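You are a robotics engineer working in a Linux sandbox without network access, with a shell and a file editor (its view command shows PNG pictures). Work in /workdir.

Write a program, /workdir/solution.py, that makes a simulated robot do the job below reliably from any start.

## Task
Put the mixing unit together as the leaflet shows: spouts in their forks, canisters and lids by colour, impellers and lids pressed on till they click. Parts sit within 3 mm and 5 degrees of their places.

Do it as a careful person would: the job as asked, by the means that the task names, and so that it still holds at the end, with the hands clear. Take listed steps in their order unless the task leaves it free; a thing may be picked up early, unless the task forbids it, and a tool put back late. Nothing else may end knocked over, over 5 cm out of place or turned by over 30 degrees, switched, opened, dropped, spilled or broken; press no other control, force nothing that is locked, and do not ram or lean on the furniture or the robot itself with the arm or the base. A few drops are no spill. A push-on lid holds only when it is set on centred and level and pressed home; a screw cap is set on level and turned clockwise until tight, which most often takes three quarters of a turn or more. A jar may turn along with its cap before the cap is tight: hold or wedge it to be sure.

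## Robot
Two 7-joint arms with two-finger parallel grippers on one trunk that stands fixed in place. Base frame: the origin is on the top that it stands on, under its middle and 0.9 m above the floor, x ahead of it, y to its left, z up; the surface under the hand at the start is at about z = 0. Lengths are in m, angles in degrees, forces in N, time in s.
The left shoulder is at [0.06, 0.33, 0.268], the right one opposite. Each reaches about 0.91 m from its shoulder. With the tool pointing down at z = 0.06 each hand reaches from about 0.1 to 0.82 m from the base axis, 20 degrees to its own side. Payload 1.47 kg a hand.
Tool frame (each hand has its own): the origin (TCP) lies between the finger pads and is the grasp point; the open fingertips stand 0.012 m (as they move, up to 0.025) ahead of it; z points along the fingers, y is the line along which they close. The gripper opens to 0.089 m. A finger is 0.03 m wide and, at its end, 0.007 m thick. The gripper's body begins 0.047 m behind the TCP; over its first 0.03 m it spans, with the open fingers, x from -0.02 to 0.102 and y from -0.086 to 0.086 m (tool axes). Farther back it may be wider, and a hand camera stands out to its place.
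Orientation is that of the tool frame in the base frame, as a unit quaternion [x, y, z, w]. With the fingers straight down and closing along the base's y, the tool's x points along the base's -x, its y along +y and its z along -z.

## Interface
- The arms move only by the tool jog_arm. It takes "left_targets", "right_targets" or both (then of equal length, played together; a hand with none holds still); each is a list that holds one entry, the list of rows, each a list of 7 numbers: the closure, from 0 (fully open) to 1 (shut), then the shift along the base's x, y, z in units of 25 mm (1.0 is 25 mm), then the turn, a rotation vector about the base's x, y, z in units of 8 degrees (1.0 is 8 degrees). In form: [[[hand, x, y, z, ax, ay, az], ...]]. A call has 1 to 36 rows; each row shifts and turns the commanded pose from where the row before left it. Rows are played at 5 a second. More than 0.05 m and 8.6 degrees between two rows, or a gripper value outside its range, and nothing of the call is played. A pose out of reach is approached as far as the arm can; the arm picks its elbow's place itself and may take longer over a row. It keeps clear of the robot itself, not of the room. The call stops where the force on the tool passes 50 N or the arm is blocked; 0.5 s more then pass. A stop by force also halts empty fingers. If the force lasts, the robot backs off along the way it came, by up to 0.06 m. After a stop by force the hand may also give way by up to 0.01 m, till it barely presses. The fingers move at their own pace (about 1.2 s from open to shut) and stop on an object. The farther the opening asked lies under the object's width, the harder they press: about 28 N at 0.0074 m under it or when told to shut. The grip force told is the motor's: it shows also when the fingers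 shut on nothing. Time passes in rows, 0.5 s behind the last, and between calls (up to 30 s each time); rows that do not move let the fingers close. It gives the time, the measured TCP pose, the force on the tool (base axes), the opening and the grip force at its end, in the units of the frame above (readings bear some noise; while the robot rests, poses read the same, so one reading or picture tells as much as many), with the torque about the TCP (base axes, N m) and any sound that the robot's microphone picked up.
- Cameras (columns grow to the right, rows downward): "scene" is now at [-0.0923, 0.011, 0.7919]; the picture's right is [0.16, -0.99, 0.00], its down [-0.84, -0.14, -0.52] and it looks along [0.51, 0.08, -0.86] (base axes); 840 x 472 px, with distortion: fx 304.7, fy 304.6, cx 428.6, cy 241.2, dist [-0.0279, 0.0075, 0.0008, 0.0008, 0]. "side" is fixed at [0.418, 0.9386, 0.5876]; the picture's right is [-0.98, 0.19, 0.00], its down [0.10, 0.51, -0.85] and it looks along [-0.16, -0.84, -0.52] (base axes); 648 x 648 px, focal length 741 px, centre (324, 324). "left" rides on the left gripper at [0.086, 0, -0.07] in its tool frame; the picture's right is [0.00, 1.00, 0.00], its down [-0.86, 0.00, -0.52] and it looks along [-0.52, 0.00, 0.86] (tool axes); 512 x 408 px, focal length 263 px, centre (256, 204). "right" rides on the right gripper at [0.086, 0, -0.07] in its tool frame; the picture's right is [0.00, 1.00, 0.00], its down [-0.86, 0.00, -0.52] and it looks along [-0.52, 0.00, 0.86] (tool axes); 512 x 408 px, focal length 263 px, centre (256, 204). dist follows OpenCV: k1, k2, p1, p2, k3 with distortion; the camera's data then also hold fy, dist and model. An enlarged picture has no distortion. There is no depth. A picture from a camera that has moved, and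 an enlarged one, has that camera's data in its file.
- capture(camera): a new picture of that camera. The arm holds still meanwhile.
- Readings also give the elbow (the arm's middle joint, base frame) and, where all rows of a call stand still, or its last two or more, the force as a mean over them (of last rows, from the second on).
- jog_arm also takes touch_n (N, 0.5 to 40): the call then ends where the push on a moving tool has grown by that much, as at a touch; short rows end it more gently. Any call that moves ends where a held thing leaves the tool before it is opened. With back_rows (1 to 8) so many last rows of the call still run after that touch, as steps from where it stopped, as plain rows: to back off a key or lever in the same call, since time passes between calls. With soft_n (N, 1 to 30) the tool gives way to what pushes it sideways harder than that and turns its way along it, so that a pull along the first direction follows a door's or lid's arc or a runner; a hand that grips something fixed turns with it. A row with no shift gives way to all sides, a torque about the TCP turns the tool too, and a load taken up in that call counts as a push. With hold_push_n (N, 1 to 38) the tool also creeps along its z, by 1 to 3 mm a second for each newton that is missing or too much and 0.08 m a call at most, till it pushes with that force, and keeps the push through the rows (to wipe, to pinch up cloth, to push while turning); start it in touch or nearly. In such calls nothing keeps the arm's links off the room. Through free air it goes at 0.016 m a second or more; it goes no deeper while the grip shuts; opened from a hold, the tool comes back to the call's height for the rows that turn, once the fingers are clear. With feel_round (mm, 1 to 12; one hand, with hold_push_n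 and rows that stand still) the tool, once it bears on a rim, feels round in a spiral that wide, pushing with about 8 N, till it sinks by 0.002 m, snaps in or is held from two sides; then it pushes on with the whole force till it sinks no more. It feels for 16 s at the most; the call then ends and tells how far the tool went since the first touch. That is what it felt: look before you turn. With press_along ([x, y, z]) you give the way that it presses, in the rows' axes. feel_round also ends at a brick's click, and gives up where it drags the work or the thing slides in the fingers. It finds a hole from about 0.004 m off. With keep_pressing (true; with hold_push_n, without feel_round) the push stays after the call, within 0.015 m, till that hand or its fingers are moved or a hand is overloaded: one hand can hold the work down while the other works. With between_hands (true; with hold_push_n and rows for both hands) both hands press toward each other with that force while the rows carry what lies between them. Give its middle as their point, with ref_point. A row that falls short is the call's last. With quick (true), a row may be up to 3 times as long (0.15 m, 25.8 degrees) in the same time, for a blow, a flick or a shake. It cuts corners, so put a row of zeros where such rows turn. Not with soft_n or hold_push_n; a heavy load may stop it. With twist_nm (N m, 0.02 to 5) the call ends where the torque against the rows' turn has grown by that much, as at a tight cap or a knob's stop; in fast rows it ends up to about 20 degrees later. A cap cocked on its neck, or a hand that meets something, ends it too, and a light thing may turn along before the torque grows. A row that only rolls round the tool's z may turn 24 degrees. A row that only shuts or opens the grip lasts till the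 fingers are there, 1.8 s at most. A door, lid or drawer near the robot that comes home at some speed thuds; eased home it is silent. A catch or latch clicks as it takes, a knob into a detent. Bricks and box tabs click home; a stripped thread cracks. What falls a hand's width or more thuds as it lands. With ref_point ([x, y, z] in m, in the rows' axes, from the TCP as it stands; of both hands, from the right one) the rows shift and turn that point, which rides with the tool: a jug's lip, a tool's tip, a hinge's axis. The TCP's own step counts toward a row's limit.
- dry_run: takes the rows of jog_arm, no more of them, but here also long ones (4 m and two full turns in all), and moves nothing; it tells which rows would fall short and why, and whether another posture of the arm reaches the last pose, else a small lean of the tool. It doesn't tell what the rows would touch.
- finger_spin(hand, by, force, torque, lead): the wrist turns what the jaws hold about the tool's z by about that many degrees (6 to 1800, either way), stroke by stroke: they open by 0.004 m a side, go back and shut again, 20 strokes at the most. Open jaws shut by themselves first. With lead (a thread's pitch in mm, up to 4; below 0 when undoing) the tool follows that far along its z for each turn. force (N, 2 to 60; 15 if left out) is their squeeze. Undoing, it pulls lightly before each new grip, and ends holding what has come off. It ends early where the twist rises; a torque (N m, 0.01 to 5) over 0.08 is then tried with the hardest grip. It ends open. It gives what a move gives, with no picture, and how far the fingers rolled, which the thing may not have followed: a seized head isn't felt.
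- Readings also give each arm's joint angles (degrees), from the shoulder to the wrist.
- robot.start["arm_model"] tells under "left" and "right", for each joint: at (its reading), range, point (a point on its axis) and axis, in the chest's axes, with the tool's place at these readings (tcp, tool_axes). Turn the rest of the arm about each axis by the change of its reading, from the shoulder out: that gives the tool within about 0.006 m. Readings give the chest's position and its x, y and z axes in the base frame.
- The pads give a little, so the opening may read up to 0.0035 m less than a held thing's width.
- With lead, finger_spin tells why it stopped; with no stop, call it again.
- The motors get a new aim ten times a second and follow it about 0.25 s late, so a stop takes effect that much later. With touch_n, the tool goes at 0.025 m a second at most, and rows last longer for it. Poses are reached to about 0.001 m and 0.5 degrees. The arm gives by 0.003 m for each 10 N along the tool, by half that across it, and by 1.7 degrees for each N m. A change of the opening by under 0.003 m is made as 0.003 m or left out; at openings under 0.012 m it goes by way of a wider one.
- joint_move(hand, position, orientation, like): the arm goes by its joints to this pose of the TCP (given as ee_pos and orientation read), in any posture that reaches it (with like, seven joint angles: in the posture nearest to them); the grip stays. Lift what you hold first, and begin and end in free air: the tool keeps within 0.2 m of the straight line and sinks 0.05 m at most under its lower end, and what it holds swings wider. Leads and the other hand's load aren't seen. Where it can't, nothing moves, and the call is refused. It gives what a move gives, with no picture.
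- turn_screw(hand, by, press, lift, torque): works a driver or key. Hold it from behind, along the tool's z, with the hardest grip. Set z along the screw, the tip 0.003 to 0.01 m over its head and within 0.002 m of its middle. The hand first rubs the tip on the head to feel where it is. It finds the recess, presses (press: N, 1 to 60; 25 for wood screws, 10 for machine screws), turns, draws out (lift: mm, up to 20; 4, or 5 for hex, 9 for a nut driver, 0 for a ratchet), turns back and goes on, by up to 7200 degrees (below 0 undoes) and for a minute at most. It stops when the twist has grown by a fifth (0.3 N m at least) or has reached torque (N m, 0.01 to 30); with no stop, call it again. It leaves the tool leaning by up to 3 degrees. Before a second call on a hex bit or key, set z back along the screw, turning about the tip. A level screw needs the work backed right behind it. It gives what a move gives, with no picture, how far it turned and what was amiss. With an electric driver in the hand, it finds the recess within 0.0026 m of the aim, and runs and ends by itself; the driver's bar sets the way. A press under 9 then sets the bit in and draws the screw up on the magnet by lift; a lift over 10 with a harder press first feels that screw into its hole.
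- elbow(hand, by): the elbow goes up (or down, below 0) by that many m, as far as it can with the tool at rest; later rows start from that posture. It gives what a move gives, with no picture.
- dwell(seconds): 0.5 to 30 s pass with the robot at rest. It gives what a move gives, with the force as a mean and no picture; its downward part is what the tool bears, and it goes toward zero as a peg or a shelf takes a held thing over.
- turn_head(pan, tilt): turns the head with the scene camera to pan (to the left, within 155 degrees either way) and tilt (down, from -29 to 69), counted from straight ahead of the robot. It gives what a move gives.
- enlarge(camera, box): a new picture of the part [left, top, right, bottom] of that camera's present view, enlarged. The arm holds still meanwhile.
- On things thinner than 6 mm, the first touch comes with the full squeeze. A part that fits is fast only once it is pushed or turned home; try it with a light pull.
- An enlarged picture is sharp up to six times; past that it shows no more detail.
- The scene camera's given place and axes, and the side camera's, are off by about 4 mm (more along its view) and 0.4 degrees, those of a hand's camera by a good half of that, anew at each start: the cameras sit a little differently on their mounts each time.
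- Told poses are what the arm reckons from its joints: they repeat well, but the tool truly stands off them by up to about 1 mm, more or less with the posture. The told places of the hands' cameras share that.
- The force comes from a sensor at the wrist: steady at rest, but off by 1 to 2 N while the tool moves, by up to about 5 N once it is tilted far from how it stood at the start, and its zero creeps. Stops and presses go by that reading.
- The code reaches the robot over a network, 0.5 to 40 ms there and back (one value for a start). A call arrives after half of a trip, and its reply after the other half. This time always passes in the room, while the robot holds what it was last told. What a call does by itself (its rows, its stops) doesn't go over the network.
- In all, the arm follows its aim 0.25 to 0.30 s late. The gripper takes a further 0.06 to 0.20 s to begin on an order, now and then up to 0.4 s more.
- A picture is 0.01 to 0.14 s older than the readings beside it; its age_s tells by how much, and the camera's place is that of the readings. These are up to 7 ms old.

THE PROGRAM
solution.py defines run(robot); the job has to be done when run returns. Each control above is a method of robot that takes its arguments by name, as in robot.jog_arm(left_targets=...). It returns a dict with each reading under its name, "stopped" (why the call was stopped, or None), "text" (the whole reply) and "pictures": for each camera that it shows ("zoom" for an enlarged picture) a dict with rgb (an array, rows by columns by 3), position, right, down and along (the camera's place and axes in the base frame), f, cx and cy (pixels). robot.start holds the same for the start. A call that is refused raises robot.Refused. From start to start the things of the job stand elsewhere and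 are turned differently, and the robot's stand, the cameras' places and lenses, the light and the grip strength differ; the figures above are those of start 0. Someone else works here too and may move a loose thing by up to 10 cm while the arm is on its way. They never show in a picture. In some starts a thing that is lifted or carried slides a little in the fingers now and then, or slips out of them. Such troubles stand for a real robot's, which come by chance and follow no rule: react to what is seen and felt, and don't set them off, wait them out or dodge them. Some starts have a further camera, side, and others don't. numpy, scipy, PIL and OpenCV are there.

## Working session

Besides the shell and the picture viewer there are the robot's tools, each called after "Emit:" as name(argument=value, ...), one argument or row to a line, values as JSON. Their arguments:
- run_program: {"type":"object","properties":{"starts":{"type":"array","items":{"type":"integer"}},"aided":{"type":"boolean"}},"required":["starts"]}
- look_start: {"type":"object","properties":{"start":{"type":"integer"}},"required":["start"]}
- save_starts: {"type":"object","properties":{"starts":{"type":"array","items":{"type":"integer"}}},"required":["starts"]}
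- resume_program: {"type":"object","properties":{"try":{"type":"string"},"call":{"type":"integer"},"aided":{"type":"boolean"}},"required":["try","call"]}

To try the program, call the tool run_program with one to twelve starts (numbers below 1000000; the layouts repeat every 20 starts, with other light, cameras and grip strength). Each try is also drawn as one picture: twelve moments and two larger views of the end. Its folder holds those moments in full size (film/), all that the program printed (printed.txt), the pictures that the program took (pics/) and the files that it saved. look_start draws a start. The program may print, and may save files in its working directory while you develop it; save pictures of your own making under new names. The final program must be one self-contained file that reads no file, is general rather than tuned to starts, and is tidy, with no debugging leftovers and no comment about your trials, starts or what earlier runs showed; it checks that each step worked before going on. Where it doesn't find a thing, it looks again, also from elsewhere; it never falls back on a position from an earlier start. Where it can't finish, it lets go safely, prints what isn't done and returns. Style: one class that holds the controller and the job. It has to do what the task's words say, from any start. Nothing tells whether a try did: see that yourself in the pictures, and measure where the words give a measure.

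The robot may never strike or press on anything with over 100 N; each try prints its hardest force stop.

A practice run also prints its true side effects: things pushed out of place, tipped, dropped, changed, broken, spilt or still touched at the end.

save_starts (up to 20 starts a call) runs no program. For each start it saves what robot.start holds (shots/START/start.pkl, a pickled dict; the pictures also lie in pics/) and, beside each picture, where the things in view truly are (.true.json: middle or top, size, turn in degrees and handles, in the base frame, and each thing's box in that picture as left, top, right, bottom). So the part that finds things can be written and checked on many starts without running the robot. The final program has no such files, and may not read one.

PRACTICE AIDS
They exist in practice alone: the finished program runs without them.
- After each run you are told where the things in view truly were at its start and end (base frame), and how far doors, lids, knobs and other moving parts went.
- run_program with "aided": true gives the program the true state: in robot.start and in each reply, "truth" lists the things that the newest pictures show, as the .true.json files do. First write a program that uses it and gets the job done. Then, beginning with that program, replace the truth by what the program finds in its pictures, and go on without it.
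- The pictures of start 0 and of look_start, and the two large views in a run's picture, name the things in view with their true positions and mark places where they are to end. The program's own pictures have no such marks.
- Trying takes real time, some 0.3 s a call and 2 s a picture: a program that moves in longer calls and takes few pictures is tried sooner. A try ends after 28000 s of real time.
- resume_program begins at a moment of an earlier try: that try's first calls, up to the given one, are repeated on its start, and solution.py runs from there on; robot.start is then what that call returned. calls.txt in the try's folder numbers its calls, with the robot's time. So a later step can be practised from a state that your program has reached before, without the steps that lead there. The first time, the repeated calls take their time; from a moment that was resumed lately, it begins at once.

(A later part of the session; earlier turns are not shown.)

```bash
cd /workdir && wc -l src/*.py tools/*
```

```text
   151 src/a_geometry.py
   277 src/b_models.py
   353 src/c_vision.py
   519 src/z_job.py
    13 tools/ag.py
     7 tools/build.sh
    14 tools/cal.py
    22 tools/col.py
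    11 tools/col2.py
    32 tools/col3.py
    20 tools/det.py
    11 tools/det2.py
    33 tools/devbase.py
    60 tools/devhook.py
    13 tools/ed.py
     9 tools/held.py
     6 tools/lg.sh
    57 tools/lib.py
    14 tools/mont.py
    13 tools/pm.py
    59 tools/replay.py
    37 tools/rob.py
     4 tools/rob2.sh
     4 tools/rp.sh
   107 tools/shape.py
    16 tools/shape2.py
    19 tools/shape3.py
    33 tools/shape4.py
    35 tools/shape5.py
    10 tools/show.py
    14 tools/side.py
     3 tools/sm.sh
    14 tools/t1.py
    15 tools/t10.py
    17 tools/t11.py
     4 tools/t2.py
    16 tools/t3.py
    24 tools/t4.py
    16 tools/t5.py
    31 tools/t6.py
    10 tools/t7.py
     4 tools/t8.py
    12 tools/t9.py
    10 tools/tr.py
    27 tools/tri.py
  2176 total
```

```bash
cd /workdir && cat src/a_geometry.py src/b_models.py
```

```text
"""Assembles the drinks machine's mixing unit in the order that its leaflet shows.

Things are found by fitting 3D models of them to the edges in camera pictures. Each part is taken
with a grip that clears its neighbours, measured again in the hand, brought over its seat with the
hand's camera, set down by touch, and checked before the next one is fetched.

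Poses are 4x4 matrices in metres. A model's origin is the middle of its foot; +x is its front.
"""
import itertools
from types import SimpleNamespace

import cv2
import numpy as np
from scipy.optimize import least_squares
from scipy.spatial.transform import Rotation


# ---------------------------------------------------------------------------------------- poses

def shift(x=0.0, y=0.0, z=0.0):
    pose = np.eye(4)
    pose[:3, 3] = x, y, z
    return pose


def turn(axis, degrees):
    pose = np.eye(4)
    i, j = {"x": (1, 2), "y": (2, 0), "z": (0, 1)}[axis]
    pose[i, i] = pose[j, j] = np.cos(np.radians(degrees))
    pose[j, i] = np.sin(np.radians(degrees))
    pose[i, j] = -pose[j, i]
    return pose


def from_twist(twist):
    """The pose for three shifts and a rotation vector."""
    pose = shift(*twist[:3])
    pose[:3, :3] = Rotation.from_rotvec(twist[3:]).as_matrix()
    return pose


def to_twist(pose):
    return np.r_[pose[:3, 3], Rotation.from_matrix(pose[:3, :3]).as_rotvec()]


def inverse(pose):
    return np.linalg.inv(pose)


def apply(pose, points):
    return np.asarray(points) @ pose[:3, :3].T + pose[:3, 3]


def apply_each(poses, points):
    poses = np.reshape(poses, (-1, 4, 4))
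    return points @ poses[:, :3, :3].transpose(0, 2, 1) + poses[:, None, :3, 3]


def unit(vectors):
    return vectors / np.maximum(np.linalg.norm(vectors, axis=-1, keepdims=True), 1e-12)


def wrap(degrees, period=360.0):
    return (degrees + period / 2) % period - period / 2


def heading(pose):
    return np.degrees(np.arctan2(pose[1, 0], pose[0, 0]))


def tilt(pose):
    return np.degrees(np.arccos(np.clip(pose[2, 2], -1, 1)))


def distance(a, b):
    return np.linalg.norm(a[:3, 3] - b[:3, 3])


# --------------------------------------------------------------------------------------- meshes

def circle(radius, z, count=48):
    angles = np.arange(count) * 2 * np.pi / count
    return np.c_[radius * np.cos(angles), radius * np.sin(angles), np.full(count, z)]


def oblong(half_x, half_y, z, corner=0.0):
    """A rectangular ring, with rounded corners if a corner radius is given."""
    ring = []
    for quarter, signs in enumerate([(1, 1), (-1, 1), (-1, -1), (1, -1)]):
        for angle in np.radians(90 * quarter + np.linspace(0, 90, 5 if corner else 1)):
            ring.append([signs[0] * (half_x - corner) + corner * np.cos(angle),
                         signs[1] * (half_y - corner) + corner * np.sin(angle), z])
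    return np.array(ring)


def loft(rings, paint, pose=np.eye(4)):
    """A skin over rings (in mm) that run from the foot up the outside and down the inside.

    paint names one colour, or one for each band. Returns triangles and their colours."""
    paints = paint if isinstance(paint, list) else [paint] * (len(rings) - 1)
    triangles, colours = [], []
    for low, high, colour in zip(rings, rings[1:], paints):
        low_next, high_next = np.roll(low, -1, axis=0), np.roll(high, -1, axis=0)
        triangles += [np.stack([low, low_next, high_next], 1), np.stack([low, high_next, high], 1)]
        colours += [colour] * (2 * len(low))
    return apply(pose, np.concatenate(triangles) / 1000), colours


def lathe(profile, paint, pose=np.eye(4), count=48):
    return loft([circle(radius, z, count) for radius, z in profile], paint, pose)


def block(xs, ys, zs, paint):
    half_x, half_y = abs(xs[1] - xs[0]) / 2, abs(ys[1] - ys[0]) / 2
    rings = [oblong(0, 0, zs[0]), oblong(half_x, half_y, zs[0]),
             oblong(half_x, half_y, zs[1]), oblong(0, 0, zs[1])]
    return loft(rings, paint, shift(np.mean(xs) / 1000, np.mean(ys) / 1000))


def mesh(*pieces, plain=()):
    """Joins lofts into a model. The plain ones hide what is behind them but give no edges."""
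    triangles = np.concatenate([piece[0] for piece in pieces + tuple(plain)])
    colours = np.concatenate([piece[1] for piece in pieces + tuple(plain)])
    edged = np.arange(len(triangles)) < sum(len(piece[0]) for piece in pieces)
    normals = np.cross(triangles[:, 1] - triangles[:, 0], triangles[:, 2] - triangles[:, 0])
    areas = np.linalg.norm(normals, axis=1) / 2
    real = areas > 1e-11
    triangles, colours, areas, normals = triangles[real], colours[real], areas[real], unit(normals[real])
    owner = {}
    for face in np.flatnonzero(edged[real]):
        corners = [tuple(corner) for corner in np.round(triangles[face], 7)]
        owner.update({(corners[i - 1], corners[i]): face for i in range(3)})
    shared = [edge for edge in owner if edge[0] < edge[1] and edge[::-1] in owner]
    ends = np.array(shared).reshape(-1, 2, 3)
    sides = np.array([(owner[edge], owner[edge[::-1]]) for edge in shared], int).reshape(-1, 2)
    bend = np.sum(normals[sides[:, 0]] * normals[sides[:, 1]], axis=1)
    sharp = (bend < 0.6) | (colours[sides[:, 0]] != colours[sides[:, 1]])
    useful = sharp | (bend < 0.9999)
    return SimpleNamespace(triangles=triangles, colours=colours, normals=normals, areas=areas,
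                           ends=ends[useful], sides=sides[useful], sharp=sharp[useful])


def joined(things):
    """One model of several things as they stand, in the frame of the first."""
    pieces, count = [], 0
    for item in things:
        model, pose = item.model, inverse(things[0].pose) @ item.pose if pieces else np.eye(4)
        pieces.append(dict(vars(model), triangles=apply(pose, model.triangles), ends=apply(pose, model.ends),
                           normals=model.normals @ pose[:3, :3].T, sides=model.sides + count))
        count += len(model.triangles)
    return SimpleNamespace(**{key: np.concatenate([piece[key] for piece in pieces]) for key in pieces[0]})


# ------------------------------------------------------------------- the things (sizes in mm)

def at(x=0.0, y=0.0, z=0.0):
    return shift(x / 1000, y / 1000, z / 1000)


def spout(radius, start, bend, end_z, paint):
    """A pipe that runs from start to bend, both (x, z), and there turns down to end_z."""
    section = circle(radius, 0, 16)
    pivot = shift(bend[0] - radius - 0.2, 0, bend[1] - radius - 0.2)
    frames = [shift(start[0], 0, start[1])]
    frames += [pivot @ turn("y", angle) @ shift(z=radius + 0.2) for angle in range(0, 91, 18)]
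    frames += [shift(bend[0], 0, end_z) @ turn("y", 90)]
    rings = [apply(frame @ turn("y", 90), section) for frame in frames]
    return loft(rings + [np.tile([bend[0], 0, end_z], (16, 1))], paint)


def tub(profile, paint):
    """A closed body with rounded corners, from rings of (half x, half y, z, corner radius)."""
    ends = [(1e-3, 1e-3, ring[2], 1e-3) for ring in (profile[0], profile[-1])]
    return loft([oblong(*ring) for ring in [ends[0], *profile, ends[1]]], paint)


def fence(half_x, half_y, foot, knee, top, paint, pose):
    """A low wall with a lead-in that holds a part in its place."""
    profile = [(0, foot), (0, top), (2.2, knee), (2.2, foot), (0, foot)]
    return loft([oblong(half_x - inset, half_y - inset, z) for inset, z in profile], paint, pose)


def solid(half_x, half_y, low, high, corner=0.0, pose=np.eye(4)):
    """An upright prism with rounded corners, for keeping clear of things."""
    return (pose @ at(z=(low + high) / 2),
            np.array([half_x, half_y, (high - low) / 2]) / 1000, corner / 1000)


def clearance(points, things):
    """How far each point is from the nearest of the things; below 0 inside one."""
    nearest = np.full(np.shape(points)[:-1], np.inf)
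    for item in things:
        for frame, half, corner in item.solids:
            x, y, z = np.moveaxis(np.abs(apply(inverse(item.pose @ frame), points)) - half, -1, 0)
            nearest = np.minimum(nearest, beyond(beyond(x + corner, y + corner) - corner, z))
    return nearest


def beyond(a, b):
    """The signed distance from a square corner, given those from its two sides."""
    return np.hypot(np.maximum(a, 0), np.maximum(b, 0)) + np.minimum(np.maximum(a, b), 0)


def thing(kind, model, solids, colour, repeat, **more):
    """What is known of one thing.

    colour is the one it is searched by, repeat the turn in degrees after which it looks the same (0 if
    round), detail a model that tells it from look-alikes, and sure the match needed for that. A part
    also has its width in the grip, the height of the fingertips over its foot (both in mm), and the
    drop that is left to its seat where the fingers can go no lower."""
    corners = np.unique(model.triangles.reshape(-1, 3).round(4), axis=0)
    middle = (corners.min(0) + corners.max(0)) / 2
    shown = model.areas * (model.colours == colour) * np.clip(model.normals[:, 2] + 0.1, 0, 1)
    item = SimpleNamespace(
        kind=kind, name=kind, model=model, detail=model, solids=solids, colour=colour, repeat=repeat,
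        bulk=np.array([*itertools.product(*map(np.linspace, corners.min(0), corners.max(0), (5, 7, 2)))]),
        corners=corners, height=corners[:, 2].max(), radius=np.linalg.norm(corners - middle, axis=1).max(),
        spot=np.average(model.triangles.mean(1), 0, shown), patch=0.35 * np.sqrt(shown.sum()),
        sure=0.45, drop=0.0, click=0.0, pose=None, mounted=False)
    vars(item).update(more)
    return item


def make_chassis():
    pieces = [block((-117.5, 117.5), (-97.4, 97.4), (3, 6.8), ""), fence(27.3, 78.4, 8.3, 11, 13.7, "black", at(88))]
    solids = [solid(118, 98, 0, 6), solid(27.7, 78.7, 0, 14, pose=at(88)),
              solid(34, 94, 0, 40, pose=at(20)), solid(50, 94, 0, 126, pose=at(-64))]
    for y, colour in ((-50, "green"), (50, "brown")):
        pieces += [lathe([(0, 40), (19, 40), (19, 45), (18.1, 48), (0, 48)], "white", at(18, y), 24),
                   lathe([(2.95, 48), (2.95, 59), (1.95, 61), (0, 61)], "", at(18, y), 12),
                   fence(45.8, 29.4, 116.1, 120, 124.1, colour, at(-64, y)),
                   block((-105.2, -22.8), (y - 24.6, y + 24.6), (115.8, 116), colour)]
        solids += [solid(19, 19, 0, 48, 19, at(18, y)), solid(3, 3, 0, 61, 3, at(18, y)),
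                   solid(4, 10.6, 0, 66, pose=at(50, y))]
        for side in (-1, 1):
            top = np.array([0, 1.4 * side, 0])
            rings = [oblong(4, 2.4, 40), oblong(4, 2.4, 59), oblong(4, 1, 66) + top, oblong(0, 0, 66) + top]
            pieces.append(loft(rings, "black", at(50, y + 8.15 * side)))
    plain = [block((-114, -14), (-94, 94), (6, 115.8), ""), block((-14, 54), (-94, 94), (6, 40), "black")]
    return thing("chassis", mesh(*pieces, plain=plain), solids, "green", 360, sure=0.3)


def make_leaflet():
    slope = at(96) @ turn("y", -28)
    triangles, colours = block((-3, 0), (-210, 210), (0, 300), "white")
    solids = [solid(3, 210, 0, 300, pose=slope), solid(50, 210, 0, 150, pose=at(-46))]
    return thing("leaflet", mesh((apply(slope, triangles), colours)), solids, "white", 360, sure=0.3)


def make_pan():
    profile = [(20, 71, 0, 1), (22, 73, 0, 2), (24, 75, 2, 4), (24, 75, 19.7, 4), (23.7, 74.7, 20, 3.7),
               (22, 70, 19.8, 0.1), (23.5, 74, 19.5, 2)]
    body = loft([oblong(*ring) for ring in profile], ["black"] * 5 + [""])
    bars = [block((-22, 22), (y - 2, y + 2), (19.7, 19.8), "white") for y in range(-68, 69, 8)]
    grille = [block((-22, 22), (-71, 71), (0, 19.7), "grey")]
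    return thing("pan", mesh(body, bars[0], bars[-1], plain=grille), [solid(24, 75, 0, 20)], "grey", 180,
                 width=48, tips=13, drop=0.013, detail=mesh(body, *bars, plain=grille))


def make_impeller():
    profile = [(0, 0), (15.4, 0), (15.4, 2.9), (6.8, 2.9), (6.8, 20.5), (6.45, 21.5), (5.5, 22), (0, 22)]
    solids = [solid(15.5, 15.5, 0, 5, 15.5), solid(7, 7, 0, 22, 7)]
    return thing("impeller", mesh(lathe(profile, "red")), solids, "red", 0, width=14, tips=8, click=0.0015)


def make_chamber():
    model = mesh(lathe([(19.6, 0), (23.6, 0), (23.6, 42), (19.6, 42), (19.6, 0)], "blue"),
                 spout(4.85, (23, 19.3), (60, 17.7), 8, "blue"))
    solids = [solid(23.6, 23.6, 0, 42, 23.6), solid(21, 5, 8, 24, pose=at(44))]
    return thing("chamber", model, solids, "blue", 360, width=47, tips=19)


def make_funnel():
    profile = [(12, 0), (17, 0), (18.8, 3), (18.8, 8), (23.6, 8), (28, 22), (28, 38), (25, 38),
               (25, 22), (12, 8), (12, 0)]
    return thing("funnel", mesh(lathe(profile, "white")), [solid(28, 28, 0, 38, 28)], "white", 0,
                 width=55, tips=18)


def make_cover():
    profile = [(12, 0), (23, 0), (24.3, 2), (24.3, 6), (28, 6), (28, 16), (12, 16), (12, 0)]
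    return thing("cover", mesh(lathe(profile, "black")), [solid(28, 28, 0, 16, 28)], "black", 0,
                 width=55, tips=7)


def make_canister(colour):
    powder = "tan" if colour == "green" else "brown"
    profile = [(42.6, 26, z, 4.9) for z in (0, 15.4, 51.1, 70)] + [(40.6, 24, z, 3) for z in (70, 57.4)]
    model = mesh(tub(profile, ["", "", colour, "white", "white", "white", powder]),
                 spout(7.9, (42, 27.4), (83.5, 27.4), 17, "white"))
    solids = [solid(42.6, 26, 0, 70, 5), solid(25, 8, 17, 36, pose=at(67))]
    return thing("canister", model, solids, powder, 360, width=52, tips=40)


def make_lid(colour):
    edge = [(1.6, 6), (0.5, 6.5), (0, 7.6), (0, 13.4), (0.3, 14.7), (1.6, 15)]
    profile = [(39.5, 23, 0, 1), (39.5, 23, 6, 1)] + [(43.25 - e, 26.85 - e, z, 1.62 - e) for e, z in edge]
    return thing("lid", mesh(tub(profile, colour)), [solid(43.5, 27, 0, 15)], colour, 180,
                 sure=0.5, width=54, tips=6, click=0.002)


def make_parts(chassis):
    """The parts in the leaflet's order, each with the thing that it rests on and its seat there."""
    pan = make_pan()
    pan.below, pan.seat = chassis, at(88, 0, 8)
    lanes = []
    for y, colour, drink in ((-50, "green", "tea"), (50, "brown", "coffee")):
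        chamber, funnel, canister = make_chamber(), make_funnel(), make_canister(colour)
        lane = [(make_impeller(), chassis, at(18, y, 48)), (chamber, chassis, at(18, y, 40)),
                (funnel, chamber, at(z=34)), (make_cover(), funnel, at(z=32)),
                (canister, chassis, at(-64, y, 116)), (make_lid(colour), canister, at(z=64))]
        for part, below, seat in lane:
            part.name, part.below, part.seat = f"{drink} {part.kind}", below, seat
        lanes.append([part for part, _, _ in lane])
    return [pan] + [part for pair in zip(*lanes) for part in pair]


def make_robot_base():
    """The arms' columns and the head's post, in the base frame."""
    solids = [solid(42, 42, 0, 100, 42), solid(75, 22, 0, 105, pose=at(10)), solid(50, 20, 0, 700, pose=at(-5))]
    columns = []
    for y in (-330, 330):
        solids.append(solid(47, 47, 0, 320, 47, at(60, y)))
        columns.append(lathe([(65, 0), (65, 12), (47, 12), (47, 170), (70, 220), (70, 320), (0, 320)],
                             "", at(60, y), 12))
    base = thing("robot", mesh(plain=columns), solids, "", 360)
    base.pose = np.eye(4)
    return base


# -------------------------------------------------------------------------------------- the hand

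HANDS = ("left", "right")
SHOULDER = {"left": np.array([0.06, 0.33]), "right": np.array([0.06, -0.33])}
SIDE = {"left": 1, "right": -1}
WRIST = np.array([0, 0, -0.247])
FULL_GAP = 0.089
HOVER = 0.07
PLAY = 0.006
TRAY_FLOOR = 0.004
DOWN = turn("x", 180)
CAMERA = shift(0.086, 0, -0.0707) @ turn("y", -31.07) @ turn("z", 90)


def fingertip(gap):
    """How far the fingertips stand ahead of the TCP at an opening."""
    return np.interp(gap * 1000, [0, 13, 31, 48.6, 62, 76, 89], [24.4, 25.2, 25.2, 23.4, 21.2, 17.3, 12.5]) / 1000


def finger_screen(gap):
    """The fingers as a model that hides things from the hand's camera."""
    pad, tip = gap * 500 + 0.8, fingertip(gap) * 1000
    pieces = []
    for side in (-1, 1):
        pieces += [block((-17, 17), (side * pad, side * (pad + 8)), (tip - 43, tip + 1), ""),
                   block((-9, 9), (side * pad, side * (pad + 15)), (tip - 43, tip - 9), ""),
                   block((-16, 16), (side * pad, side * (pad + 20)), (tip - 75, tip - 40), ""),
                   block((-8, 8), (side * pad, side * (pad + 50)), (tip - 75, tip - 48), "")]
    return mesh(plain=pieces)


def hand_points(gap):
    """Points on the outside of the hand, in the tool frame."""
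    pad, tip = gap * 500, fingertip(gap) * 1000
    knuckle = [np.interp(gap * 1000, (13, 56, 89), values) for values in ((59, 76, 87), (-44, -55, -70))]
    sheets = [((-16, -8, 0, 8, 16), (pad, tip), (pad + 7.5, tip), 2),
              ((-16, 16), (pad + 7.5, tip), (pad + 7.5, tip - 42), 5),
              ((-8, 8), (pad + 14, tip - 10), (pad + 14, tip - 42), 4),
              ((-8, 8), (pad + 14, tip - 42), knuckle, 6),
              ((-24, 0, 24), (8, -47), (53, -47), 4),
              ((-57, -30, 30), (20, -83), (20, -120), 2),
              ((76, 92, 108), (14, -66), (14, -100), 2),
              ((-35, 35), (35, -150), (35, -290), 5)]
    return np.array([(x, side * y, z) for xs, start, end, count in sheets
                     for x in xs for y, z in np.linspace(start, end, count) for side in (-1, 1)]) / 1000


def grips(part):
    """Ways to hold a part: the tool's pose in the part's frame, and a cost for being unusual."""
    spins = {"pan": (90,), "canister": (0, 180), "chamber": (0, 180, -20, 20, 160, 200, -40, 40)}
    offsets = {"pan": (0, -22, 22, -56, 56, -69, 69), "canister": (0, -15, 15), "lid": (0, -12, 12)}
    for spin, offset, lean in itertools.product(spins.get(part.kind, (0,)), offsets.get(part.kind, (0,)),
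                                                (0, -12, 12, -24, 24, -36, 36)):
        corner = np.sign(lean) * max(2, 16 - 0.6 * abs(lean))
        grip = (turn("z", spin) @ at(offset + corner, 0, part.tips) @ turn("y", lean)
                @ shift(-0.016 * np.sign(lean), 0, fingertip(part.width / 1000)) @ DOWN)
        cost = max(lean / 8, -lean / 12) + abs(offset) / 15 + abs(wrap(spin, 180)) / 30
        yield grip, cost
        if abs(lean) == 24 and not offset:
            yield grip @ at(19 * np.sign(lean), 0, -2), cost + 3


def alike(part, pose, step=10):
    """The poses in which the part looks as it does in this one."""
    return np.array([pose @ turn("z", angle) for angle in range(0, 360, part.repeat or step)])


def polar(hand, tool):
    """The wrist's distance and bearing from the shoulder, and the hand's twist against that bearing."""
    x, y = apply(tool, WRIST)[:2] - SHOULDER[hand]
    bearing = np.degrees(np.arctan2(y, x))
    return np.hypot(x, y), bearing, wrap(heading(tool) - bearing)


def strain(hand, tool):
    """A cost for a pose near the ends of the arm's reach or of the wrist's turn."""
    radius, _, twist = polar(hand, tool)
    excess = [(abs(twist) - 120) / 28, (0.23 - radius) / 0.025, (radius - 0.5) / 0.1]
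    return radius + np.sum(np.maximum(excess, 0) ** 2) if 0.18 < radius < 0.7 else np.inf


def between(start, end, share):
    """The pose that share of the way from start to end."""
    return start @ from_twist(share * to_twist(inverse(start) @ end))


def sweep(hand, start, start_twist, end):
    """Poses from start to end that swing round the shoulder and never wind the wrist past its stop."""
    a, b = (np.array([*polar(hand, tool), apply(tool, WRIST)[2]]) for tool in (start, end))
    a[2] = start_twist
    leans = [turn("z", -heading(tool)) @ shift(*-tool[:3, 3]) @ tool for tool in (start, end)]
    count = max(abs(b[1] + b[2] - a[1] - a[2]) / 7.5, distance(start, end) / 0.04, 1)
    poses = []
    for share in np.linspace(0, 1, int(np.ceil(count)) + 1):
        radius, bearing, twist, height = a + share * (b - a)
        poses.append(shift(*SHOULDER[hand], height) @ turn("z", bearing) @ shift(radius) @ turn("z", twist)
                     @ between(*leans, share) @ shift(*-WRIST))
    return poses
```

```bash
cd /workdir && cat src/c_vision.py
```

```text
# --------------------------------------------------------------------------------------- vision

COLOURS = {  # hue in degrees, saturation in per cent, value
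    "red": ((-12, 9), (45, 100), (50, 255)),
    "brown": ((14, 23), (28, 62), (40, 200)),
    "tan": ((25, 35), (38, 56), (170, 255)),
    "yellow": ((39, 58), (52, 100), (90, 255)),
    "green": ((80, 150), (24, 100), (50, 255)),
    "blue": ((190, 230), (22, 100), (40, 255)),
    "white": ((-60, 300), (0, 22), (125, 255)),
    "grey": ((-60, 300), (0, 20), (0, 255)),
    "black": ((-60, 300), (0, 17), (0, 100)),
}
CELL = 0.004


def make_view(picture, pose=None):
    """A picture with the pose of its camera (x right, y down, z along the view)."""
    if pose is None:
        pose = shift(*picture["position"])
        pose[:3, :3] = np.column_stack([picture["right"], picture["down"], picture["along"]])
    rgb = np.asarray(picture["rgb"], np.float32)
    return SimpleNamespace(rgb=cv2.GaussianBlur(rgb, (0, 0), 0.7), pose=pose, f=picture["f"],
                           centre=np.array([picture["cx"], picture["cy"]]) - 0.5,
                           size=np.array(rgb.shape[1::-1]), screens=[], layers={})


def project(view, points):
    local = apply(inverse(view.pose), points)
    return view.centre + view.f * local[..., :2] / np.maximum(local[..., 2:], 1e-4)


def sample(image, pixels):
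    """Interpolated values of an image at a two-dimensional array of pixel positions."""
    return cv2.remap(image, pixels.astype(np.float32), None, cv2.INTER_LINEAR,
                     borderMode=cv2.BORDER_REPLICATE)


def in_frame(view, points, margin=4):
    pixels = project(view, points)
    return np.all((pixels > margin) & (pixels < view.size - 1 - margin), axis=-1)


def unhidden(view, points, screens):
    """Which points are not behind any of the screens, things with a model and a pose."""
    seen = np.ones(len(points), bool)
    for screen in [*view.screens, *screens]:
        model, pose = screen.model, screen.pose
        local_eye = apply(inverse(pose), view.pose[:3, 3])
        corners = model.triangles - local_eye
        facing = np.einsum("ij,ij->i", unit(corners[:, 0]), model.normals) < -1e-3
        rays = apply(inverse(pose), points) - local_eye
        middle = corners.mean((0, 1))
        reach = np.linalg.norm(corners - middle, axis=2).max()
        near = np.flatnonzero(seen & (np.linalg.norm(np.cross(unit(rays), middle), axis=1) < reach))
        if len(near) and facing.any():
            rays = (rays[near] - 0.0005 * unit(rays[near])).astype(np.float32)
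            a, b, c = rays @ np.linalg.inv(corners[facing]).astype(np.float32).transpose(2, 1, 0)
            seen[near] = ~np.any((a > 0) & (b > 0) & (c > 0) & (a + b + c > 1), axis=1)
    return seen


def outline(view, model, pose, screens=(), count=400):
    """Points on the creases and silhouettes that the view should show.

    Each has its pixel, the normal there, the colour (if any) that begins on that side, and a weight
    that lets the short sides of a thing count nearly as much as the long ones."""
    eye = apply(inverse(pose), view.pose[:3, 3])
    facing = np.einsum("ij,ij->i", eye - model.triangles[:, 0], model.normals)[model.sides]
    shown = np.flatnonzero((facing.max(1) > 0) & (model.sharp | (facing.min(1) <= 0)))
    ends = apply(pose, model.ends[shown])
    rays = unit(ends - view.pose[:3, 3])
    run = np.r_[0, np.cumsum(view.f * np.linalg.norm(rays[:, 1] - rays[:, 0], axis=1))]
    place = np.interp(np.arange(0.5, run[-1], 1.5), run, np.arange(len(run)))
    edge = place.astype(int)
    along = ends[edge, 1] - ends[edge, 0]
    points = ends[edge, 0] + (place - edge)[:, None] * along
    keep = np.flatnonzero(in_frame(view, points))
    stride = max(1, len(keep) // count)
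    keep = keep[::stride]
    keep = keep[unhidden(view, points[keep], [SimpleNamespace(model=model, pose=pose), *screens])]
    points, along, edge = points[keep], along[keep], shown[edge[keep]]
    side = facing[edge].argmax(1)
    near, far = (model.colours[model.sides[edge, which]] for which in (side, 1 - side))
    pixels = project(view, points)
    normals = unit(project(view, points + 1e-4 * unit(along)) - pixels)[:, ::-1] * np.outer(1 - 2 * side, (1, -1))
    weights = 1 / (np.sum(normals @ normals.T > 0.8, axis=1) + 0.15 * len(points))
    return SimpleNamespace(points=points, pixels=pixels, normals=normals, weights=weights / weights.sum(),
                           colours=np.where((near != far) | (facing[edge].min(1) <= 0), near, ""),
                           length=stride * len(points))


def nearest_edges(view, edges, reach):
    """How far along each normal the picture has an edge, and how clear (0 to 1) that edge is.

    If the colour that is named for it begins somewhere near, other edges count for less."""
    window = np.ceil(max(reach, 0.005 / metres_per_pixel(view, edges.points.mean(0))))
    steps = np.arange(-window - 2, window + 3)
    lines = edges.pixels[:, None] + steps[:, None] * edges.normals[:, None]
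    tangents = edges.normals[:, None, ::-1] * (1, -1)
    profile = np.mean([sample(view.rgb, lines + k * tangents) for k in (-1.5, 0, 1.5)], axis=0)
    slope = np.linalg.norm(profile[:, 2:] - profile[:, :-2], axis=2)
    slope /= 0.04 * (profile[:, 1:-1].mean(2) + 60)
    before, here, after = slope[:, :-2], slope[:, 1:-1], slope[:, 2:]
    clarity = np.clip((here - 0.7) / 2, 0, 1) * (here >= before) * (here > after)
    match = colour_match(profile, edges.colours, True)
    border = 0.25 + match[:, 4:] * (1 - match[:, :-4])
    clarity *= border / np.max(border * (clarity > 0.2), axis=1, keepdims=True).clip(border)
    offsets = steps[2:-2] + np.clip((after - before) / (4 * here - 2 * before - 2 * after + 1e-6), -1, 1)
    clarity *= np.abs(offsets) < reach + 1
    best = np.argmax(clarity * np.sqrt(here) * np.exp(-1.5 * (offsets / reach) ** 2), axis=1)
    rows = np.arange(len(best))
    return offsets[rows, best], clarity[rows, best]


def surface(view, model, pose, screens=(), count=150):
    """Points on the painted faces that the view should show, with their colours."""
    sight = unit(apply(inverse(pose), view.pose[:3, 3]) - model.triangles.mean(1))
    share = model.areas * np.clip(np.sum(sight * model.normals, axis=1), 0, 1) ** 2 * (model.colours != "")
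    random = np.random.default_rng(0)
    faces = random.choice(len(share), count, p=share / share.sum())
    points = apply(pose, np.einsum("ij,ijk->ik", random.dirichlet([1] * 3, count), model.triangles[faces]))
    seen = in_frame(view, points)
    seen &= unhidden(view, points, [SimpleNamespace(model=model, pose=pose), *screens])
    return points[seen], model.colours[faces[seen]]


def layers(view, scale):
    """The picture reduced by a whole factor: maps of edge direction and of each colour."""
    if scale not in view.layers:
        width, height = view.size // scale
        rgb = cv2.resize(view.rgb[:height * scale, :width * scale], (width, height), interpolation=cv2.INTER_AREA)
        across, down = (cv2.Sobel(rgb, cv2.CV_32F, dx, 1 - dx) / 4 for dx in (1, 0))
        doubled = np.sum((across + 1j * down) ** 2, axis=2)
        doubled /= np.abs(doubled) + (0.08 * (rgb.mean(2) + 60)) ** 2
        view.layers[scale] = {"edge": doubled.astype(np.complex64), **colour_maps(rgb)}
    return view.layers[scale]


def colour_maps(rgb):
    """For each named colour, how well (0 to 1) each pixel matches it."""
    hue, saturation, value = cv2.split(cv2.cvtColor(rgb, cv2.COLOR_RGB2HSV))
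    saturation = 100 * saturation * value / (value + 20)
    hue = wrap(hue - 120) + 120
    maps = {}
    for colour, bands in COLOURS.items():
        maps[colour] = 1
        for channel, (low, high), fade in zip((hue, saturation, value), bands, (6, 12, 40)):
            maps[colour] *= np.clip(1 + np.minimum(channel - low, high - channel) / fade, 0, 1)
    return maps


def colour_match(rgb, colours, in_shade):
    """How well (0 to 1) the pixels in each row match the colour that is named for it."""
    match = np.zeros(rgb.shape[:2])
    for gain in (1, 2) if in_shade else (1,):
        for colour, fitness in colour_maps(np.minimum(gain * rgb, 255)).items():
            match = np.maximum(match, fitness * (colours == colour)[:, None])
    return match


def metres_per_pixel(view, point):
    return max(apply(inverse(view.pose), point)[2], 0.03) / view.f


def slide(view, item, pose, radius, freedom, screens):
    """Slides the item's image over the picture. Returns the best match and the pose that gives it.

    A pose that shows more of the item counts for more, so that no spout is taken to be hidden."""
    edges = outline(view, item.model, pose, screens, 130)
    spots, colours = surface(view, item.model, pose, screens, 70)
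    if len(edges.points) < 15 or len(spots) < 5:
        return 0.0, pose
    middle = edges.points.mean(0)
    size = metres_per_pixel(view, middle)
    scale = max(1, round(max(radius / 20, 0.0005) / size))
    maps = layers(view, scale)
    steps = np.arange(-int(radius / size / scale) - 1, int(radius / size / scale) + 2)

    def around(image, pixels):
        columns, rows = (pixels / scale).astype(int).T[:, :, None] + steps
        return image[rows.clip(0, image.shape[0] - 1)[:, :, None], columns.clip(0, image.shape[1] - 1)[:, None]]

    expected = (edges.weights * (edges.normals @ (1, -1j)) ** 2).astype(np.complex64)
    match = np.tensordot(expected, around(maps["edge"], edges.pixels + 0.5), 1).real
    match *= 0.1 + sum(around(maps[colour], project(view, spots[colours == colour]) + 0.5).sum(0)
                       for colour in set(colours)) / len(spots)
    row, column = np.unravel_index(np.argmax(match), match.shape)
    moves = freedom[:3, :3]
    gain = (project(view, middle + 1e-3 * moves.T) - project(view, middle)).T / 1e-3
    move = moves @ np.linalg.pinv(gain) @ (scale * steps[[column, row]])
    return match.max() * edges.length ** 0.3, shift(*move) @ pose


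def leeway(millimetres, degrees, frame=np.eye(4)):
    """How far a pose may be off, along and about the axes of a frame: one column for each way."""
    return np.kron(np.eye(2), frame[:3, :3]) * np.r_[np.divide(millimetres, 1000), np.radians(degrees)]


def nudged(item, pose, twist):
    """The pose after a twist, in base axes, about the item's middle."""
    middle = shift(*apply(pose, (0, 0, item.height / 2)))
    return middle @ from_twist(twist) @ inverse(middle) @ pose


def fit(views, item, poses_of, numbers, reaches, screens):
    """Adjusts numbers, each expected within about 1 of 0, till the item's edges lie on the pictures'.

    poses_of(numbers) gives the item's pose in each view; reaches are the search widths in mm."""
    numbers = np.array(numbers, float)
    unity = np.eye(len(numbers))
    for reach in reaches:
        stiffness, pull = unity.copy(), -numbers
        variants = zip(*[poses_of(numbers + 1e-3 * step) for step in unity])
        for view, pose, others in zip(views, poses_of(numbers), variants):
            edges = outline(view, item.model, pose, screens, 600)
            if len(edges.points) < 10:
                continue
            width = max(2.5, reach / 1000 / metres_per_pixel(view, edges.points.mean(0)))
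            offsets, clarity = nearest_edges(view, edges, width)
            moved = project(view, apply_each(others @ inverse(pose), edges.points)) - edges.pixels
            slopes = np.sum(moved * edges.normals, axis=2) / 1e-3
            weights = clarity / (1 + (offsets / width) ** 2) ** 2 / width ** 2 * min(1, 80 / len(offsets))
            stiffness += (slopes * weights) @ slopes.T
            pull += slopes @ (weights * offsets)
        numbers += np.linalg.solve(stiffness, pull)
    return numbers


def agreement(view, model, pose, screens, colour_share=0.45):
    """How much (0 to 1) of the model's edges and colours the picture bears out."""
    edges = outline(view, model, pose, screens)
    if len(edges.points) < 30:
        return 0.0
    tolerance = max(1.0, 0.0003 / metres_per_pixel(view, edges.points.mean(0)))
    offsets, clarity = nearest_edges(view, edges, 2.5 * tolerance)
    spots, colours = surface(view, model, pose, screens, 300)
    paint = 0.0
    if len(spots) > 7:
        in_shade = np.linalg.norm(spots.mean(0) - view.pose[:3, 3]) < 0.16
        paint = colour_match(sample(view.rgb, project(view, spots)[:, None]), colours, in_shade).mean()
    return (1 - colour_share * (1 - paint)) * edges.weights @ (np.sqrt(clarity) * (np.abs(offsets) < tolerance))


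def refine(view, item, pose, freedom, screens):
    """The item's pose within a few mm of the given one, and how well it matches the picture."""
    numbers = fit([view], item, lambda n: [nudged(item, pose, freedom @ n)], np.zeros(6),
                  (3, 2.5, 2, 1.5, 1, 0.7, 0.5), screens)
    pose = nudged(item, pose, freedom @ numbers)
    return agreement(view, item.model, pose, screens), pose


def best(matches):
    return max(matches, key=lambda match: match[0], default=(0.0, None))


def register(view, item, guesses, radius, freedom, screens):
    """The match and the pose of the item within a radius of the best of the guesses."""
    _, pose = best(slide(view, item, guess, radius, freedom, screens) for guess in guesses)
    if radius > 0.012:
        turns = (-5, -2.5, 0, 2.5, 5) if item.repeat else (0,)
        guesses = [nudged(item, pose, np.radians([0, 0, 0, 0, 0, angle])) for angle in turns]
        return register(view, item, guesses, 0.011, freedom, screens)
    return refine(view, item, pose, freedom, screens)


def follow(view, item, radius, freedoms, turns, screens):
    """The match and the pose of an item that may have stayed, shifted, or made one of the turns as well.

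    Each of the three cases has its freedom, and has to match clearly better than the one before."""
    match = refine(view, item, item.pose, freedoms[0], screens)
    turned = [nudged(item, item.pose, np.r_[0, 0, 0, np.radians(swing)]) for swing in turns]
    for guesses, freedom in zip(([item.pose], [item.pose, *turned]), freedoms[1:]):
        if match[0] < 0.75:
            other = register(view, item, guesses, radius, freedom, screens)
            if other[0] > match[0] + 0.1 + 4 * distance(match[1], other[1]):
                match = other
    return match


def from_above(view, colour, height):
    """A grid of points at a height over the bench, and how well each matches a colour in the view."""
    xs, ys = np.meshgrid(np.arange(-0.1, 0.9, CELL), np.arange(-0.8, 0.9, CELL))
    points = np.dstack([xs, ys, np.full_like(xs, height)])
    return points, sample(layers(view, 2)[colour], (project(view, points) - 0.5) / 2) * in_frame(view, points)


def find_trays(view):
    """The yellow trays in the view, as things with a pose and a solid for the room over them."""
    points, yellow = from_above(view, "yellow", 0.008)
    mask = cv2.morphologyEx((yellow > 0.5).astype(np.uint8), cv2.MORPH_CLOSE, np.ones((5, 5), np.uint8))
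    trays = []
    for contour in cv2.findContours(mask, cv2.RETR_EXTERNAL, cv2.CHAIN_APPROX_SIMPLE)[0]:
        middle, size, angle = cv2.minAreaRect(contour)
        if min(size) * CELL > 0.15 and cv2.contourArea(contour) > 0.4 * np.prod(size):
            pose = shift(*points[0, 0, :2] + CELL * np.array(middle)) @ turn("z", angle)
            trays.append(SimpleNamespace(pose=pose, solids=[solid(*500 * CELL * np.array(size), -500, 500)]))
    return trays


def seeds(view, item, height, screens):
    """Places at a height with a patch of the item's colour and size; those on a tray come first."""
    points, patch = from_above(view, item.colour, height)
    inner, outer = (cv2.GaussianBlur(patch, (0, 0), k * item.patch / CELL) for k in (1, 2.5))
    tray = cv2.GaussianBlur(from_above(view, "yellow", height)[1], (0, 0), 0.03 / CELL)
    score = (inner - 0.9 * outer) * (1 + 6 * tray) * in_frame(view, points)
    peaks = (score > 0.06) & (score == cv2.dilate(score, np.ones((9, 9), np.uint8)))
    points = points[peaks][np.argsort(-score[peaks])]
    return points[unhidden(view, points, screens) & (clearance(points, screens) > 0.004)]


def discover(view, item, stance, screens, place, radius):
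    """The best match of the item within a radius of a place; stance is how it stands, but for place and heading."""
    spot = apply(stance, item.spot)
    period = item.repeat if tilt(stance) < 1 else 360
    turns = np.arange(0, period or 1, min(12, np.degrees(0.012 / item.radius)))
    freedom = leeway((10, 10, 0), (0, 0, 5 * bool(period)))
    matches = []
    found = seeds(view, item, spot[2], screens)
    for seed in found[np.linalg.norm((found - place)[:, :2], axis=1) < radius][:8]:
        guesses = [shift(*seed) @ turn("z", angle) @ shift(*-spot) @ stance for angle in turns]
        score, pose = register(view, item, guesses, max(0.025, 0.6 * item.radius), freedom, screens)
        if item.repeat == 360:
            score, pose = best([(score, pose), refine(view, item, pose @ turn("z", 180), freedom, screens)])
        if in_frame(view, apply(pose, item.corners)).mean() > 0.7 and clearance(apply(pose, item.spot), screens) > 0:
            matches.append((agreement(view, item.detail, pose, screens, 0.9), pose))
        if best(matches)[0] > item.sure + 0.2:
            break
    return best(matches)


def camera_error(views, item, seen, screens):
    """Reconciles the poses at which one camera saw a thing on the bench in several views.

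    Returns the worst view's match, the camera's offset from its told pose, and the thing's pose."""
    mount, stand = leeway((3, 3, 3), (0.3, 0.3, 0.3)), leeway((10, 10, 0), (0, 0, 1))

    def poses_of(numbers):
        pose = nudged(item, seen[-1], stand @ numbers[6:])
        return [view.pose @ inverse(view.pose @ from_twist(mount @ numbers[:6])) @ pose for view in views]

    def misfit(numbers):
        corners = item.corners[::20]
        errors = [project(view, apply(a, corners)) - project(view, apply(b, corners))
                  for view, a, b in zip(views, poses_of(numbers), seen)]
        return np.r_[np.ravel(errors) / 3, numbers]

    numbers = least_squares(misfit, np.zeros(12)).x
    numbers = fit(views, item, poses_of, numbers, (4, 4, 3, 3, 2.5, 2.5, 2, 2, 1.5, 1.5, 1, 1, 1, 1), screens)
    score = min(agreement(view, item.model, pose, screens) for view, pose in zip(views, poses_of(numbers)))
    return score, from_twist(mount @ numbers[:6]), nudged(item, seen[-1], stand @ numbers[6:])
```

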